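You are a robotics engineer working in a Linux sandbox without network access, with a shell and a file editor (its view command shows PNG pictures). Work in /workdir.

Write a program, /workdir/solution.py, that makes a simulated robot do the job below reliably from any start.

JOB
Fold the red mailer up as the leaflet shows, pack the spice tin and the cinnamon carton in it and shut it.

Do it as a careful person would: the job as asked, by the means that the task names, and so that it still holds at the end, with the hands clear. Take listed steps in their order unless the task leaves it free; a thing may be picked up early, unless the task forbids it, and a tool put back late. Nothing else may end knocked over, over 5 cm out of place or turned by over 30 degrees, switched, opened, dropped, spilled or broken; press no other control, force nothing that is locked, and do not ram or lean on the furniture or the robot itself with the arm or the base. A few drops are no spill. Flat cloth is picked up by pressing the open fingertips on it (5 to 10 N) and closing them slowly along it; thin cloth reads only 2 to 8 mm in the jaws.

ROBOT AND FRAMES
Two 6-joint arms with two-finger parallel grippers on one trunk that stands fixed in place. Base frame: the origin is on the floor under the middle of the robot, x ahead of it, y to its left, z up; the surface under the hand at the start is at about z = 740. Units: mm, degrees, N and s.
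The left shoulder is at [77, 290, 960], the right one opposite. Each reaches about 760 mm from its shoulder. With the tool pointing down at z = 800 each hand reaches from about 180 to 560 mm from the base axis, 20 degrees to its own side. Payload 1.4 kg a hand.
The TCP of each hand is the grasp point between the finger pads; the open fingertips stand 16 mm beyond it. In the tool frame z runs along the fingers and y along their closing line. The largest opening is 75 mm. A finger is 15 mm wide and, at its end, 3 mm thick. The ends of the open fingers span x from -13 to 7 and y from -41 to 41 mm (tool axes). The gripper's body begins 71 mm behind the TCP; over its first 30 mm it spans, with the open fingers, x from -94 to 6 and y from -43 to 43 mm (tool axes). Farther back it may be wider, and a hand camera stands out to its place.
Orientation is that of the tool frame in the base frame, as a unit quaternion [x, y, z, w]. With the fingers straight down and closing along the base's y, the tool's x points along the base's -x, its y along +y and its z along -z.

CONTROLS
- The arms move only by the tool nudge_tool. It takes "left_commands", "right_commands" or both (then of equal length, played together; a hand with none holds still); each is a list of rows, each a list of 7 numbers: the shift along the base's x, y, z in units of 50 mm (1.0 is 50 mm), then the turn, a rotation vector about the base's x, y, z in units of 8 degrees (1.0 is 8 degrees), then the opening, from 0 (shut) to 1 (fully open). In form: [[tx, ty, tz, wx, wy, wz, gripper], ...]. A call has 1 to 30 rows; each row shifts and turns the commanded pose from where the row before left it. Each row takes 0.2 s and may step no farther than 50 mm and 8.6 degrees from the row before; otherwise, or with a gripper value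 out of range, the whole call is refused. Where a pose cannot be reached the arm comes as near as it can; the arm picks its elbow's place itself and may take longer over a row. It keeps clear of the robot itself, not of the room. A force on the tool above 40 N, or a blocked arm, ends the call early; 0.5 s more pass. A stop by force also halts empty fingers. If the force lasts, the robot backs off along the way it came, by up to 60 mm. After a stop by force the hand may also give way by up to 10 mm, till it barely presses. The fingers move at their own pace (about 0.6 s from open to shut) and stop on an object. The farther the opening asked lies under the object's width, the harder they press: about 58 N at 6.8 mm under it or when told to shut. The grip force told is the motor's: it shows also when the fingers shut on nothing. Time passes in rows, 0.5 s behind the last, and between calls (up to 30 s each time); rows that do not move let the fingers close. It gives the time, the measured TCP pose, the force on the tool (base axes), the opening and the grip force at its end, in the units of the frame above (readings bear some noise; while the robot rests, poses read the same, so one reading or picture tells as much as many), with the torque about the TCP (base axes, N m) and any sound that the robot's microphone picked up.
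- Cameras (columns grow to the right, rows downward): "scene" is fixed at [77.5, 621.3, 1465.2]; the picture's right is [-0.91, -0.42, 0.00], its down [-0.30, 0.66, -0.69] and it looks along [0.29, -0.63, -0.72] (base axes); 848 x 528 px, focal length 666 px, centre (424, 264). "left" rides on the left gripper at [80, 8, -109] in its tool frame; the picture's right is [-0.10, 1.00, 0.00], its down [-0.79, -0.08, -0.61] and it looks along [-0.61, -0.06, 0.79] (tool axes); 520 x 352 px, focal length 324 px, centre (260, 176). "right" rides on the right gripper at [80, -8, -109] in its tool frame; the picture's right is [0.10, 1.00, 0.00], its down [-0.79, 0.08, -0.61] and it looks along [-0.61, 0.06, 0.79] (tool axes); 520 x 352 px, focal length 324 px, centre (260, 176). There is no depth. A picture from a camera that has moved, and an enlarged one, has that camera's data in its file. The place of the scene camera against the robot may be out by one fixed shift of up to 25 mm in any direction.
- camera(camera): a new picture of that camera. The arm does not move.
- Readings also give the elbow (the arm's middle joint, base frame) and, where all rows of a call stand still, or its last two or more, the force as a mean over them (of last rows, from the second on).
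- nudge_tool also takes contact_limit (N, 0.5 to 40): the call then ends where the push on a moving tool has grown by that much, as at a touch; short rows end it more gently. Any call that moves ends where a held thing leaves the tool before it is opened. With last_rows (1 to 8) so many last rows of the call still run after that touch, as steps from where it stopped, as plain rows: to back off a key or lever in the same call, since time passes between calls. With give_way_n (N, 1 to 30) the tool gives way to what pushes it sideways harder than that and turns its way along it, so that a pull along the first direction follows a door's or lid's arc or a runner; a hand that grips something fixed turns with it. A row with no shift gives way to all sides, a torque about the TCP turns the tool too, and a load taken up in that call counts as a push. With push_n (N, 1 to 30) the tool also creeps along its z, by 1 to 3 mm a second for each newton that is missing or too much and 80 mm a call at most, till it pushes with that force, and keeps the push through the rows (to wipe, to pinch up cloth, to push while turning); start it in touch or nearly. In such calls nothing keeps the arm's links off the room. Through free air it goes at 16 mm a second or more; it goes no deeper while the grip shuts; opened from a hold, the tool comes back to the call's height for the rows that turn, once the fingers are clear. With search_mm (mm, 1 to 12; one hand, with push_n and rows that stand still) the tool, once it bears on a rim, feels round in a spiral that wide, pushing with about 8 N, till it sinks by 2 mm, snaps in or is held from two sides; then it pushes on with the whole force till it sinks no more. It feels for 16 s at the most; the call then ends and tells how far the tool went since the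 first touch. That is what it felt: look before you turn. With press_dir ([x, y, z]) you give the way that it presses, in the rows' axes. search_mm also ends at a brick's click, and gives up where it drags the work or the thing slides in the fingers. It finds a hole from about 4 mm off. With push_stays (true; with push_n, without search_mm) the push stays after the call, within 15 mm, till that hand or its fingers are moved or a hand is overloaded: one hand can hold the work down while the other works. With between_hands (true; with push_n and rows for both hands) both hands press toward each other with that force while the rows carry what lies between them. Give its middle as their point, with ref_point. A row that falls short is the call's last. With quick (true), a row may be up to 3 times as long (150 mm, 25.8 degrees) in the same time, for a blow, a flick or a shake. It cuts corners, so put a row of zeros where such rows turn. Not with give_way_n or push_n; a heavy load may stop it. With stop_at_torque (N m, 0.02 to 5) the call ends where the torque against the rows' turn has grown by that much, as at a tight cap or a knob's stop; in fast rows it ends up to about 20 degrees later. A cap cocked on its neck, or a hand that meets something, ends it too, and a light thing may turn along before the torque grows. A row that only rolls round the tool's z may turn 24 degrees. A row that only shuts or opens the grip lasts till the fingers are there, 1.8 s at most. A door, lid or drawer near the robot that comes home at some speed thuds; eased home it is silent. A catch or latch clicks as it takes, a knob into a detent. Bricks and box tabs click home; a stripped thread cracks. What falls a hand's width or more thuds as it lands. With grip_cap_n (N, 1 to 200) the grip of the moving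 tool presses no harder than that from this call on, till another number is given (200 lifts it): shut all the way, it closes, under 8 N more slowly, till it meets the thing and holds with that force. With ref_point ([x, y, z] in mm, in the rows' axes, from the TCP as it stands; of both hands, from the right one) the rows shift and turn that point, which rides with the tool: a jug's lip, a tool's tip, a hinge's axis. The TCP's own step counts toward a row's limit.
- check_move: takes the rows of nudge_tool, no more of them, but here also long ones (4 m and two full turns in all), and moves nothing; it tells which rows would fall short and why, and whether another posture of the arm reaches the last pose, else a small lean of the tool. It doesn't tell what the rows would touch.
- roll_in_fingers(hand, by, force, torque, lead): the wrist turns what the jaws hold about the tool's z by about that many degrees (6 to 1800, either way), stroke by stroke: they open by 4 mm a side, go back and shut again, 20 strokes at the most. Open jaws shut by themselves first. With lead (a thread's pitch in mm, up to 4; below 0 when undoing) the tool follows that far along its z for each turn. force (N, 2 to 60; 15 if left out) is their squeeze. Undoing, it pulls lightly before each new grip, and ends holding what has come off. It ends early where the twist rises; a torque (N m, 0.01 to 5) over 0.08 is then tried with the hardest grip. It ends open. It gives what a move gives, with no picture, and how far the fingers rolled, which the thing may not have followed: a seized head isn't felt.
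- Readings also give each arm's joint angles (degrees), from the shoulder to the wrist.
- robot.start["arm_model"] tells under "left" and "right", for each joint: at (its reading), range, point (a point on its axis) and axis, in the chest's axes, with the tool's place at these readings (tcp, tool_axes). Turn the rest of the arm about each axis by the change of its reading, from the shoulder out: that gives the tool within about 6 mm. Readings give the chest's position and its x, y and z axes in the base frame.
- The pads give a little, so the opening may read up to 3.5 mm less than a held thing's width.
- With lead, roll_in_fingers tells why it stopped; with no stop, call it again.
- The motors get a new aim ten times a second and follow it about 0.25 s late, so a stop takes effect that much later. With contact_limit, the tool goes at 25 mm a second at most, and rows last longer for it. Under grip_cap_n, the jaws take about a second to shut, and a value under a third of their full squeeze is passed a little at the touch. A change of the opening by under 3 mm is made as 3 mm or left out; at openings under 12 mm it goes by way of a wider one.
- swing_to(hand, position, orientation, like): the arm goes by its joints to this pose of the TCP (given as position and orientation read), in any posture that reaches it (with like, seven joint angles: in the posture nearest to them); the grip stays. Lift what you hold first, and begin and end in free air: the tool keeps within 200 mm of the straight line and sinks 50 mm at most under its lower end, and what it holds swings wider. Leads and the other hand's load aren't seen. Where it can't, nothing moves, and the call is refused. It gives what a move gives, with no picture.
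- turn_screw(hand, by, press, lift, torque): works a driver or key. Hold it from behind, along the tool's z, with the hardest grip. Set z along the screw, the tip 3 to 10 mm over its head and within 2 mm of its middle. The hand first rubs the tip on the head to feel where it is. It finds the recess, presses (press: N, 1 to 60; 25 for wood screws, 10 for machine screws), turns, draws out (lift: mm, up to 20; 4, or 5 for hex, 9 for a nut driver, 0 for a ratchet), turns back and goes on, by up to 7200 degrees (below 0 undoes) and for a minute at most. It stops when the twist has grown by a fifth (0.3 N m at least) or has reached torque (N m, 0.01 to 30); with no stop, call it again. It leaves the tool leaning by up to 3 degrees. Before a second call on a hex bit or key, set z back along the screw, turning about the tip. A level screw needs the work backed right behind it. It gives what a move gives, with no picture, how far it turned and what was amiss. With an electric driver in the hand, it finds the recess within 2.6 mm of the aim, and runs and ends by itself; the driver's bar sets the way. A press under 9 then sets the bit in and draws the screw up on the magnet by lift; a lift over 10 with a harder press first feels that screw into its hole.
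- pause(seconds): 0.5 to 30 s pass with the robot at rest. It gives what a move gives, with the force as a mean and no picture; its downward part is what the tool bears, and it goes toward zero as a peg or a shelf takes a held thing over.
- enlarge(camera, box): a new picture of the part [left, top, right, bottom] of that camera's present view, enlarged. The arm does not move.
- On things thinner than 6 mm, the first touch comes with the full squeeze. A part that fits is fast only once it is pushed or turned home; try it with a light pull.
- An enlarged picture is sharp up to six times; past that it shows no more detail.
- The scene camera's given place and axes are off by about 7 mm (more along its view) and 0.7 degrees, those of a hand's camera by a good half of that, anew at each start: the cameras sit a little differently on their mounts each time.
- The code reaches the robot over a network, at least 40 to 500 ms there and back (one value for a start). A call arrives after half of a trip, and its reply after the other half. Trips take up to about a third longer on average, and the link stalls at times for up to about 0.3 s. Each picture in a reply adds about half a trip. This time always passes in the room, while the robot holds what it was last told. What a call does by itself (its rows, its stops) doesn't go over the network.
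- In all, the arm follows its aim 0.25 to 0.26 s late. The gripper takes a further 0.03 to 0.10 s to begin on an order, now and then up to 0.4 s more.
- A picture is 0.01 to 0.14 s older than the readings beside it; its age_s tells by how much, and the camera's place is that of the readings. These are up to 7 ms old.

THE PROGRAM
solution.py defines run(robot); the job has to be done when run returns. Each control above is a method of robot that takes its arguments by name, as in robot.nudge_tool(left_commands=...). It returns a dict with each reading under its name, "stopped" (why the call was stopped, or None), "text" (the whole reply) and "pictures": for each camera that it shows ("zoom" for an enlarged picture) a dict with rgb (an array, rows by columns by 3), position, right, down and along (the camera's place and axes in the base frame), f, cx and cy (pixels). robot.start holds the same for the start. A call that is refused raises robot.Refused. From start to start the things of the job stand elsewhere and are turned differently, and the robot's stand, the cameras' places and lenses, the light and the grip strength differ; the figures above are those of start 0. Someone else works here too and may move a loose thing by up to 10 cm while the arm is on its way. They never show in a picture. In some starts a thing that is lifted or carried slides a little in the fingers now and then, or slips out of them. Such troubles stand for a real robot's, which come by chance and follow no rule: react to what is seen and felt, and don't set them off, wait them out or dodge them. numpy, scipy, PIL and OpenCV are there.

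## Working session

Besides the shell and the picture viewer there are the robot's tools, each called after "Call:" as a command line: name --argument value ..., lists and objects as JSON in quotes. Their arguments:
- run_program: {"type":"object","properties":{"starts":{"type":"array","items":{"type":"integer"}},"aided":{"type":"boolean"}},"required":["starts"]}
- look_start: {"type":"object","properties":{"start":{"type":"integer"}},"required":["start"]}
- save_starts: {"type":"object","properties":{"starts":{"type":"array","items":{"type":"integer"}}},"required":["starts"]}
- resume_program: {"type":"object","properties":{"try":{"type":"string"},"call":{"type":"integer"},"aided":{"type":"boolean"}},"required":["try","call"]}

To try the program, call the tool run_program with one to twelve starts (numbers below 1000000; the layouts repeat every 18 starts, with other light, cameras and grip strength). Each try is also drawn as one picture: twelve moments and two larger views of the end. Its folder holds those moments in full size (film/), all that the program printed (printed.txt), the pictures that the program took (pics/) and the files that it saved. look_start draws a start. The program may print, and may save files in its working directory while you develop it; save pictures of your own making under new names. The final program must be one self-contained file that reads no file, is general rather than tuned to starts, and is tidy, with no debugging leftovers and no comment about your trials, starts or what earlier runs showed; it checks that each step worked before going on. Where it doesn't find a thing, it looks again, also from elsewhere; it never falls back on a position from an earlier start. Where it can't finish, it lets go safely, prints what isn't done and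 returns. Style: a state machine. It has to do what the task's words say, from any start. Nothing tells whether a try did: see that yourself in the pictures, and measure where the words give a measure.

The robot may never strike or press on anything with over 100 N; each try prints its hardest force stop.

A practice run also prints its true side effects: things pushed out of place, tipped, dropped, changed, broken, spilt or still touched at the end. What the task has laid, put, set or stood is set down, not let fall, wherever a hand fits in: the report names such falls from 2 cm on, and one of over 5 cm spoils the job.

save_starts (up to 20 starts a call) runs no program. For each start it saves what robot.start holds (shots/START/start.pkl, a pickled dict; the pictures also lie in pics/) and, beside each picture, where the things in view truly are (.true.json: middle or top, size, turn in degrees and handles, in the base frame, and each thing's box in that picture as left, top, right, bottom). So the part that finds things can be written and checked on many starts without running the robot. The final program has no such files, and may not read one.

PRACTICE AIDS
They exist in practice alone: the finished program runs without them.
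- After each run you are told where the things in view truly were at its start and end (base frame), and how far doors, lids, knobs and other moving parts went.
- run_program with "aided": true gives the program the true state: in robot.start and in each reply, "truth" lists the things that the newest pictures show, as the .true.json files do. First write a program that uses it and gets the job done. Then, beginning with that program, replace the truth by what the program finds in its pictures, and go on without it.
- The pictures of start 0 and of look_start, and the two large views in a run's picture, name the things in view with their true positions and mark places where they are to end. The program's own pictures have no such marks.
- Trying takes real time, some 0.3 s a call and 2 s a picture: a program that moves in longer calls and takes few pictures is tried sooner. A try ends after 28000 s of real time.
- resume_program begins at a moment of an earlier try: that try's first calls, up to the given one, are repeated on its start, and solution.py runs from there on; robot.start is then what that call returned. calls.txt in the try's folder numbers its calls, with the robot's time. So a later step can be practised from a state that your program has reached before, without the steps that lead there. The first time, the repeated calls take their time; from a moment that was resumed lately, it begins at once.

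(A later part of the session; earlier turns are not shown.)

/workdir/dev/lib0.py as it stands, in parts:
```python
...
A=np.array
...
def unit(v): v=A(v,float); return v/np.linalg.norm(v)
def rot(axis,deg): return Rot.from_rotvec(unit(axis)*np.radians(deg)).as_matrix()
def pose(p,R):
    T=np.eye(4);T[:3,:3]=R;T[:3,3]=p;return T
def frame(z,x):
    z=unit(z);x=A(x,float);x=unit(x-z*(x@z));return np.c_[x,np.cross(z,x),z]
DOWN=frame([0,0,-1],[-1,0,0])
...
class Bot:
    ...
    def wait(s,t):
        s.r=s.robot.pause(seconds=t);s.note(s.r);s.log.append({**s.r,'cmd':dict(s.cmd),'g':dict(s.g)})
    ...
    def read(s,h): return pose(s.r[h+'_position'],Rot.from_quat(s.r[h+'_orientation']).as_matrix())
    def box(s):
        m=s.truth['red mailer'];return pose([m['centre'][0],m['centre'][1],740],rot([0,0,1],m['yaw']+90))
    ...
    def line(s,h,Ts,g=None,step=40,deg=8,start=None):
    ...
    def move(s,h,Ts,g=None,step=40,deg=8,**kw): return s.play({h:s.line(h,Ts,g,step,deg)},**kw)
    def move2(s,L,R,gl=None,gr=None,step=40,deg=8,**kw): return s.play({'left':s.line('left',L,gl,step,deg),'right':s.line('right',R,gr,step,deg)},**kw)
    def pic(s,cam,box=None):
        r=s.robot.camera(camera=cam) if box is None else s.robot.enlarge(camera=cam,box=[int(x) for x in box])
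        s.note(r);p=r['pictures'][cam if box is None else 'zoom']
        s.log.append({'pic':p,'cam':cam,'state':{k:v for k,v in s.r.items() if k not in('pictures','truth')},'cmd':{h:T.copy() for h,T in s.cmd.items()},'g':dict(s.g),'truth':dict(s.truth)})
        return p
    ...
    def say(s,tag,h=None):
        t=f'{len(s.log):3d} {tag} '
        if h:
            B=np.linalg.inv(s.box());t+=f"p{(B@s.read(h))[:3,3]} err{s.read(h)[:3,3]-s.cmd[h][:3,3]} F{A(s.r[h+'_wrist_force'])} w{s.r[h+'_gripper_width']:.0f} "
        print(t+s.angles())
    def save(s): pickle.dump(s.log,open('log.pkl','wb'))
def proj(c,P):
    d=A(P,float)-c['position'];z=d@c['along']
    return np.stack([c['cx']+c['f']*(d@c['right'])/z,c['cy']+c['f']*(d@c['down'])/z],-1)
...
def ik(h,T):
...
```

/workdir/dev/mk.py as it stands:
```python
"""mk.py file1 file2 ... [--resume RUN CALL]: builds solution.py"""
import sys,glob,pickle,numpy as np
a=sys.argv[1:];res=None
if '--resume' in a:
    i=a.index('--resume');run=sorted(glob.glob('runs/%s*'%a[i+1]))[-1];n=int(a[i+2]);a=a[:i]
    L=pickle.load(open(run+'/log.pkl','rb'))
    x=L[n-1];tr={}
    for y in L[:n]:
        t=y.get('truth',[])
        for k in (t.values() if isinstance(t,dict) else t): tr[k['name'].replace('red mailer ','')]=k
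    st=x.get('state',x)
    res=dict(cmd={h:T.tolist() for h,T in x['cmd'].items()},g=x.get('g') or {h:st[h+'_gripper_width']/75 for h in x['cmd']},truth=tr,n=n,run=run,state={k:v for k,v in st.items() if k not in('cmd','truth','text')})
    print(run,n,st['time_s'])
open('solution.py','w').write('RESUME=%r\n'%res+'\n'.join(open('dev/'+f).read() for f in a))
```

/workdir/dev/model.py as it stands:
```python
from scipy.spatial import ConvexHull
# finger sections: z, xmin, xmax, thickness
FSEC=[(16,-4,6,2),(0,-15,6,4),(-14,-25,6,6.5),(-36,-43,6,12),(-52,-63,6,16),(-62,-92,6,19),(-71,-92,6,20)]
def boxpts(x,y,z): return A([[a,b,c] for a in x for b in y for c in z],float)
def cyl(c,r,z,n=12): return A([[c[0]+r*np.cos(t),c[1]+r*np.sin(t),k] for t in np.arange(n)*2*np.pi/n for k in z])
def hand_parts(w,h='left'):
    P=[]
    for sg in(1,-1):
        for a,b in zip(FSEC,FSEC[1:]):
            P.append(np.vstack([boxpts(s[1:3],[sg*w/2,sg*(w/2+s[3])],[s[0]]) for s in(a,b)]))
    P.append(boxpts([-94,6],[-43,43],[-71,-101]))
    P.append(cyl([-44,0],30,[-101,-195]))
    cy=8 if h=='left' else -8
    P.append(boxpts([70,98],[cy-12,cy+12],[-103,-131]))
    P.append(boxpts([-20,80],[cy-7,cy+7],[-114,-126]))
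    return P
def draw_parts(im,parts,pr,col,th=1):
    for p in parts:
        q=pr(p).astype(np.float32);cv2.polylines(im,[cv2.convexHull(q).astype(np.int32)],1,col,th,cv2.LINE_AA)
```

View /workdir/pics/m.png

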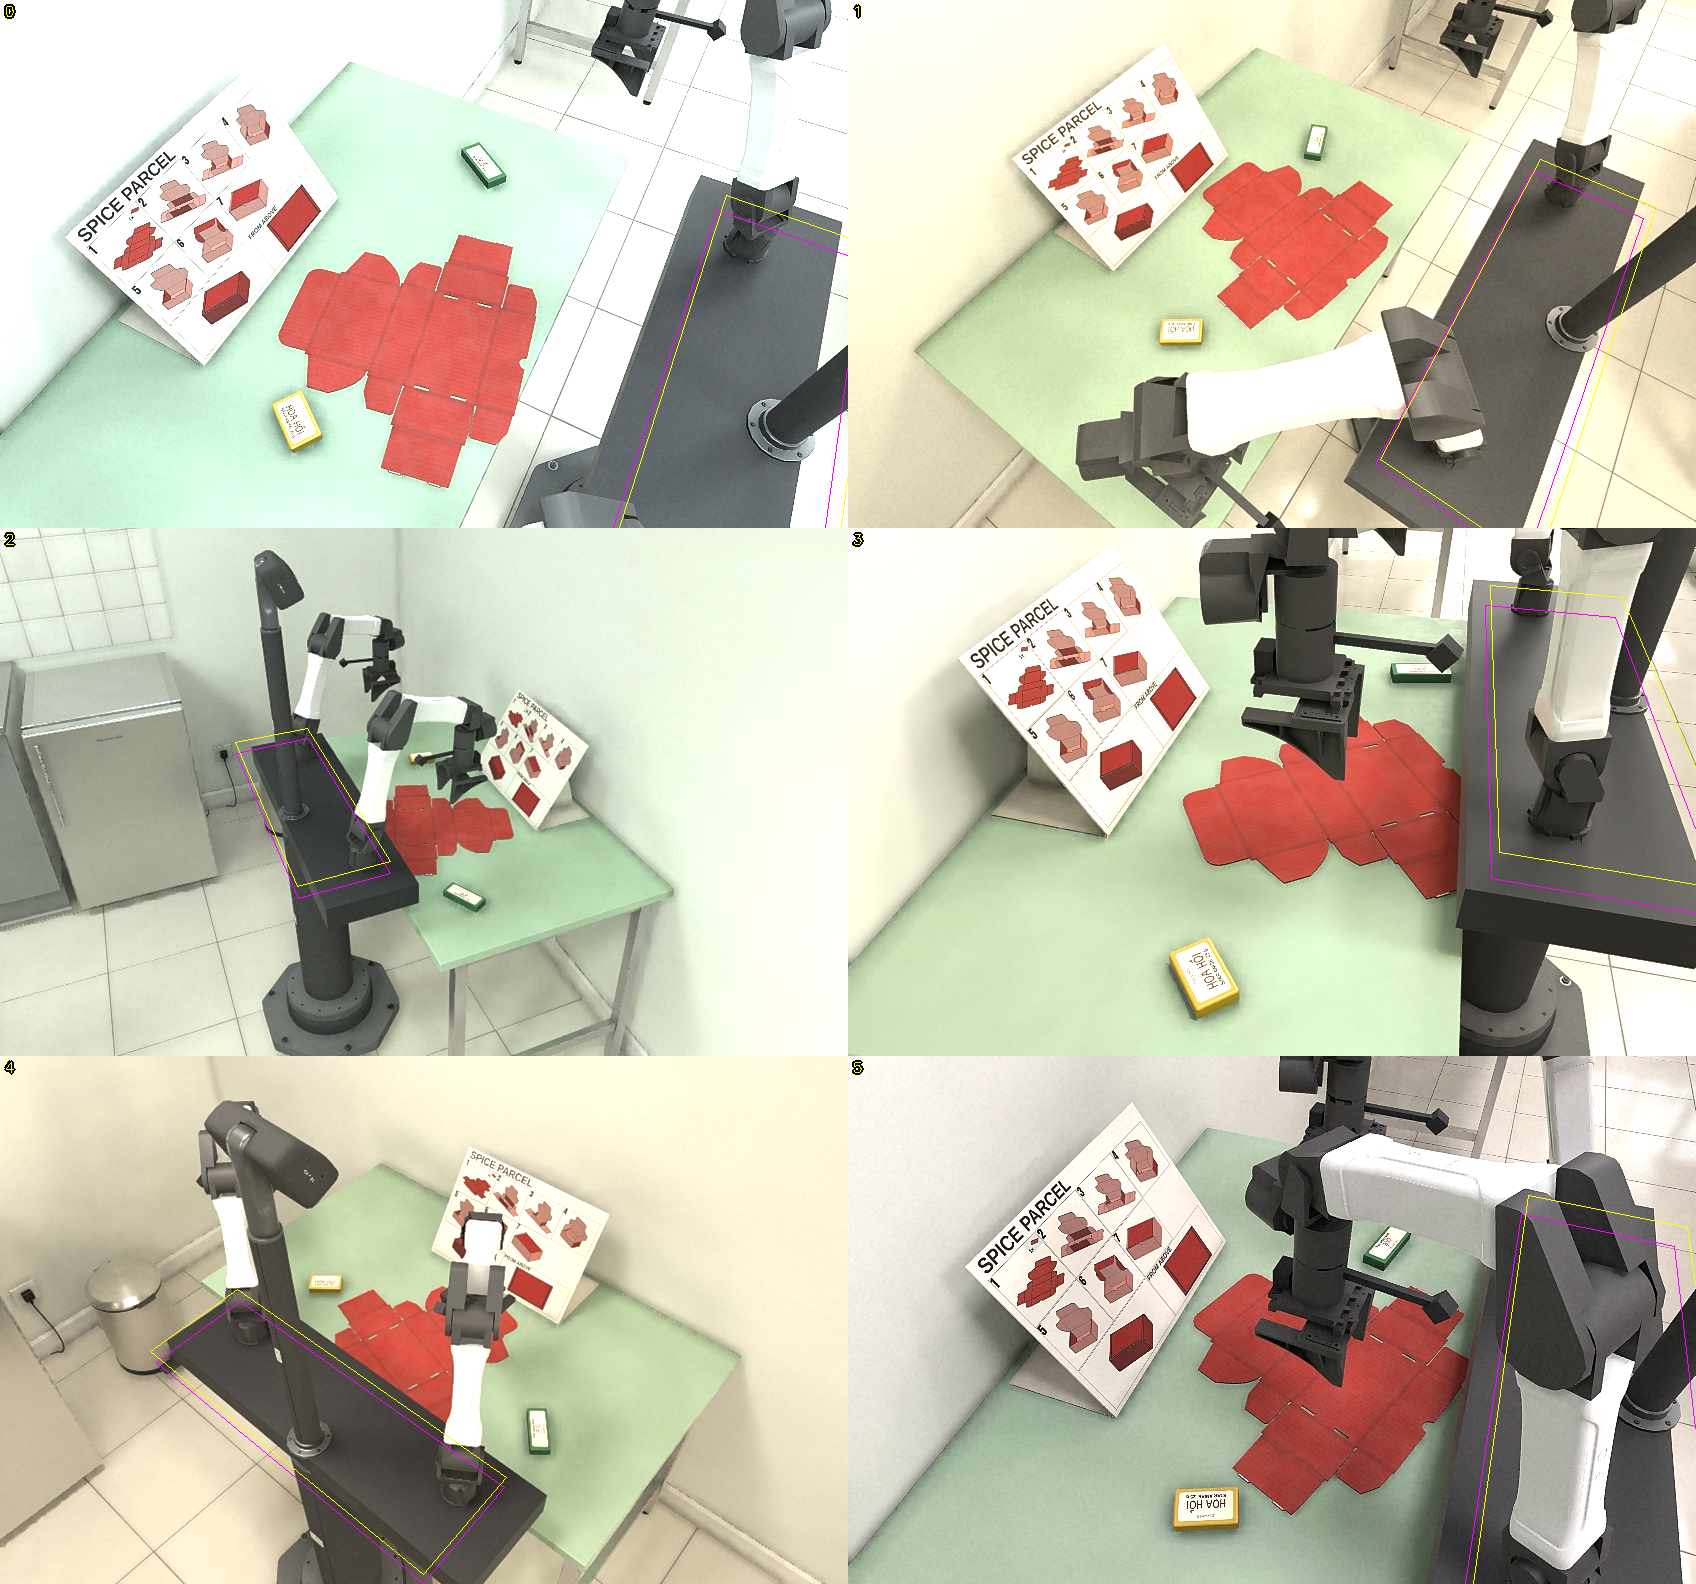

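```bash
cd /workdir; python3 - <<'E'
import pickle,json,cv2,numpy as np,sys
sys.path.insert(0,'dev')
exec(open('dev/lib0.py').read());exec(open('dev/geo0.py').read())
from mont import mont
def cam(s,n='scene'):
    st=pickle.load(open(f'shots/{s}/start.pkl','rb'));return {k:A(v) for k,v in st['pictures'][n].items()}
def tri(obs):
    M=0;b=0
    for s,u,v in obs:
        c=cam(s);d=unit(c['along']+c['right']*(u-c['cx'])/c['f']+c['down']*(v-c['cy'])/c['f']);Q=np.eye(3)-np.outer(d,d);M=M+Q;b=b+Q@c['position']
    return np.linalg.solve(M,b)
print(tri([(4,701,175),(13,685,139),(16,624,52),(14,415,352),(5,545,438)]))
print(tri([(13,495,480),(16,616,362),(5,228,236)]))
print(tri([(13,497,493),(16,608,398)]))
ims=[]
for s in range(18):
    tr={t['name']:t for n in('scene','left','right') for t in json.load(open(f'shots/{s}/pics/000_{n}.true.json'))['things']}
    m=tr['red mailer'];B=pose([*m['centre'][:2],740],rot([0,0,1],m['yaw']+90))
    U,V=np.meshgrid(np.arange(480,-240,-2.),np.arange(480,-480,-2.),indexing='ij')
    P=np.stack([U,V,0*U,0*U+1],-1)@B.T
    best=None
    for n in('scene','left','right'):
        c=cam(s,n);q=proj(c,P[...,:3]).astype(np.float32)
        im=cv2.remap(np.ascontiguousarray(c['rgb'][...,::-1]),q[...,0],q[...,1],cv2.INTER_LINEAR)
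        best=im if best is None else np.where((best.max(2)<75)[...,None]&(im.max(2)>best.max(2))[...,None],im,best)
    im=np.ascontiguousarray(best)
    Bi=np.linalg.inv(B);px=lambda p:tuple(int(x) for x in((480-(Bi@[*p,740,1])[1])/2,(480-(Bi@[*p,740,1])[0])/2))
    cv2.line(im,px([150,-450]),px([150,450]),(0,255,255),1)
    ims.append(im);print(s,m['centre'][:2],m['yaw'],[(Bi@[*tr[k]['centre'],1])[:2].round() for k in('spice tin','cinnamon carton') if k in tr])
while len(ims)%5: ims.append(ims[0]*0)
im=np.vstack([np.hstack(ims[i:i+5]) for i in range(0,20,5)]);cv2.imwrite('pics/m.png',cv2.resize(im,None,fx=.75,fy=.75,interpolation=cv2.INTER_AREA))
E
```

```text
[ 156.5 -449.   873.5]
[141.3 424.5 857.8]
[145.6 439.3 833.3]
0 [329.0, -13.0] -80.0 [array([131., 366.]), array([  64., -391.])]
1 [302.0, -53.0] -106.0 [array([116., 253.]), array([ 196., -245.])]
2 [276.0, 40.0] -69.0 [array([225., 256.]), array([   1., -356.])]
3 [373.0, 64.0] -92.0 [array([175., 223.]), array([ 145., -308.])]
4 [432.0, 31.0] -79.0 [array([202., 204.]), array([  50., -419.])]
5 [308.0, 69.0] -106.0 [array([-46., 310.]), array([ 132., -351.])]
6 [307.0, 46.0] -106.0 [array([132., 297.]), array([ 181., -258.])]
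7 [309.0, 7.0] -110.0 [array([ 37., 302.]), array([ 139., -288.])]
8 [352.0, -23.0] -55.0 [array([117., 251.]), array([-178., -268.])]
9 [291.0, 43.0] -97.0 [array([-59., 277.]), array([ 268., -268.])]
10 [279.0, -103.0] -58.0 [array([177., 254.]), array([ -87., -289.])]
11 [355.0, 101.0] -99.0 [array([204., 262.]), array([ 163., -381.])]
12 [424.0, 91.0] -72.0 [array([209., 290.]), array([ 130., -335.])]
13 [464.0, 43.0] -102.0 [array([ 35., 340.]), array([ 215., -245.])]
14 [305.0, -51.0] -110.0 [array([ 43., 394.]), array([ 119., -343.])]
15 [335.0, 3.0] -110.0 [array([  6., 337.]), array([ 189., -293.])]
16 [279.0, 127.0] -56.0 [array([350., 249.]), array([-224., -265.])]
17 [380.0, -160.0] -94.0 [array([-82., 383.]), array([  89., -401.])]
```

View /workdir/pics/m.png

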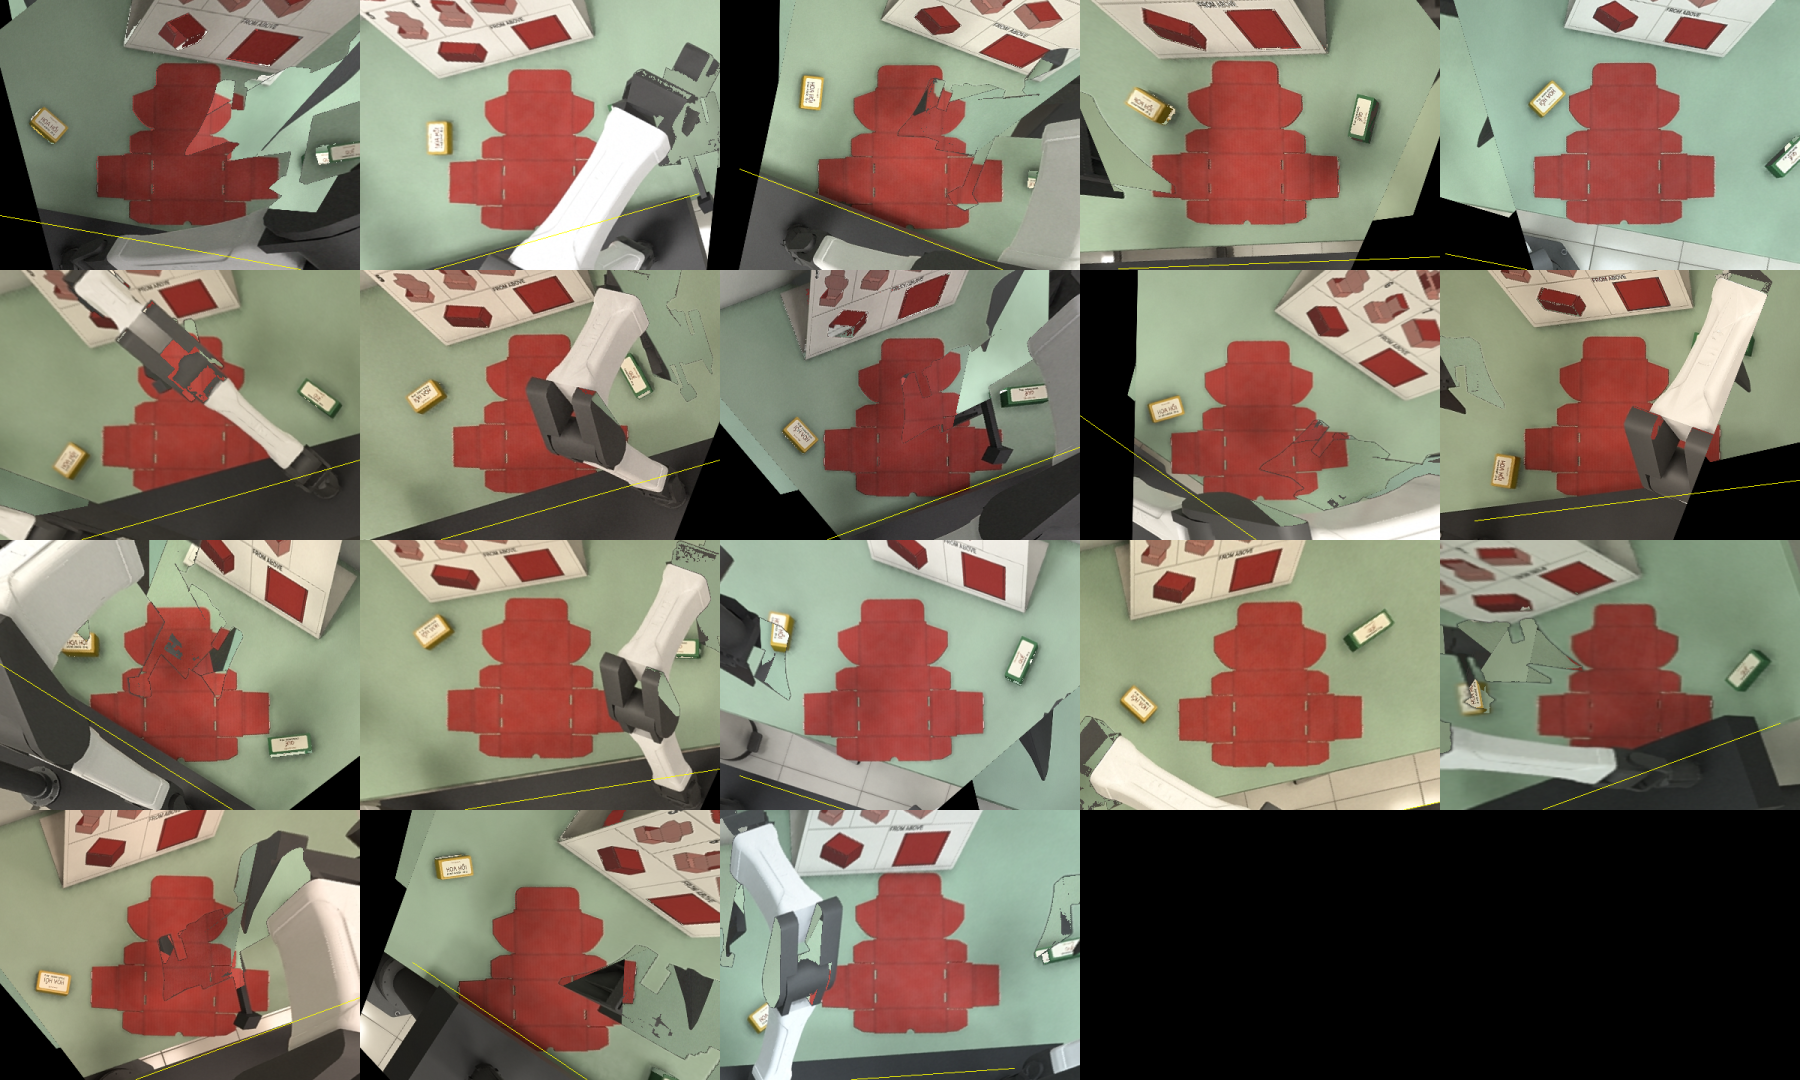

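```bash
cd /workdir; cat > dev/e6.py <<'E'
def ok_path(b,h,T):
    for P,g in b.line(h,T):
        if ik(h,P)[1]<4: return False
        pts=np.vstack(hand_parts(75,h))@P[:3,:3].T+P[:3,3]
        if pts[:,2].min()<790 or pts[:,0].min()<185: return False
        q=(np.c_[pts,np.ones(len(pts))]@np.linalg.inv(b.box()).T)
        if q[:,0].max()>230: return False
    return True
def run(robot):
  b=Bot(robot);B=b.box();rng=np.random.default_rng(1)
  try:
    park={h:pose([330,sg*400,1000],DOWN) for h,sg in(('left',1),('right',-1))}
    b.move2(park['left'],park['right'],step=50)
    for h,sg in(('left',1),('right',-1)):
        b.move(h,pose([340,sg*150,1000],DOWN),step=50);b.pic(h)
        n=0
        for it in range(20000):
            lean=rng.uniform(0,60);az=rng.uniform(20,150)*sg
            z=-A([np.sin(np.radians(lean))*np.cos(np.radians(az)),np.sin(np.radians(lean))*np.sin(np.radians(az)),np.cos(np.radians(lean))])
            R=frame(z,rng.normal(size=3));al=R@[-.61,0,.79]
            if al[2]>-.6: continue
            tgt=(B@[rng.uniform(-40,120),sg*rng.uniform(0,120),0,1])[:3]
            T=pose(tgt-al*rng.uniform(230,330)-R@[80,0,-109],R)
            if T[1,3]*sg<-60 or not ok_path(b,h,T): continue
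            b.move(h,T,step=50,deg=8.5,g=[1,1,0,.5][n%4]);b.wait(0.5);b.pic(h);b.say(h,h);n+=1
            if n==12: break
        b.move(h,pose([340,sg*150,1000],DOWN),step=50,g=1);b.pic(h)
        b.move(h,park[h],step=50)
    b.pic('scene')
  finally: b.save()
E
python3 - <<'E'
import re
s=open('/workdir/dev/model.py').read()
s=re.sub(r'FSEC=.*','FSEC=[(16,-5,6,2.5),(0,-18,6,4.5),(-14,-29,6,7),(-36,-48,6,14),(-46,-62,6,18),(-54,-92,6,23),(-71,-92,6,23)]',s)
open('/workdir/dev/model.py','w').write(s)
E
python3 dev/mk.py lib0.py model.py e6.py
```

```text
(no output)
```

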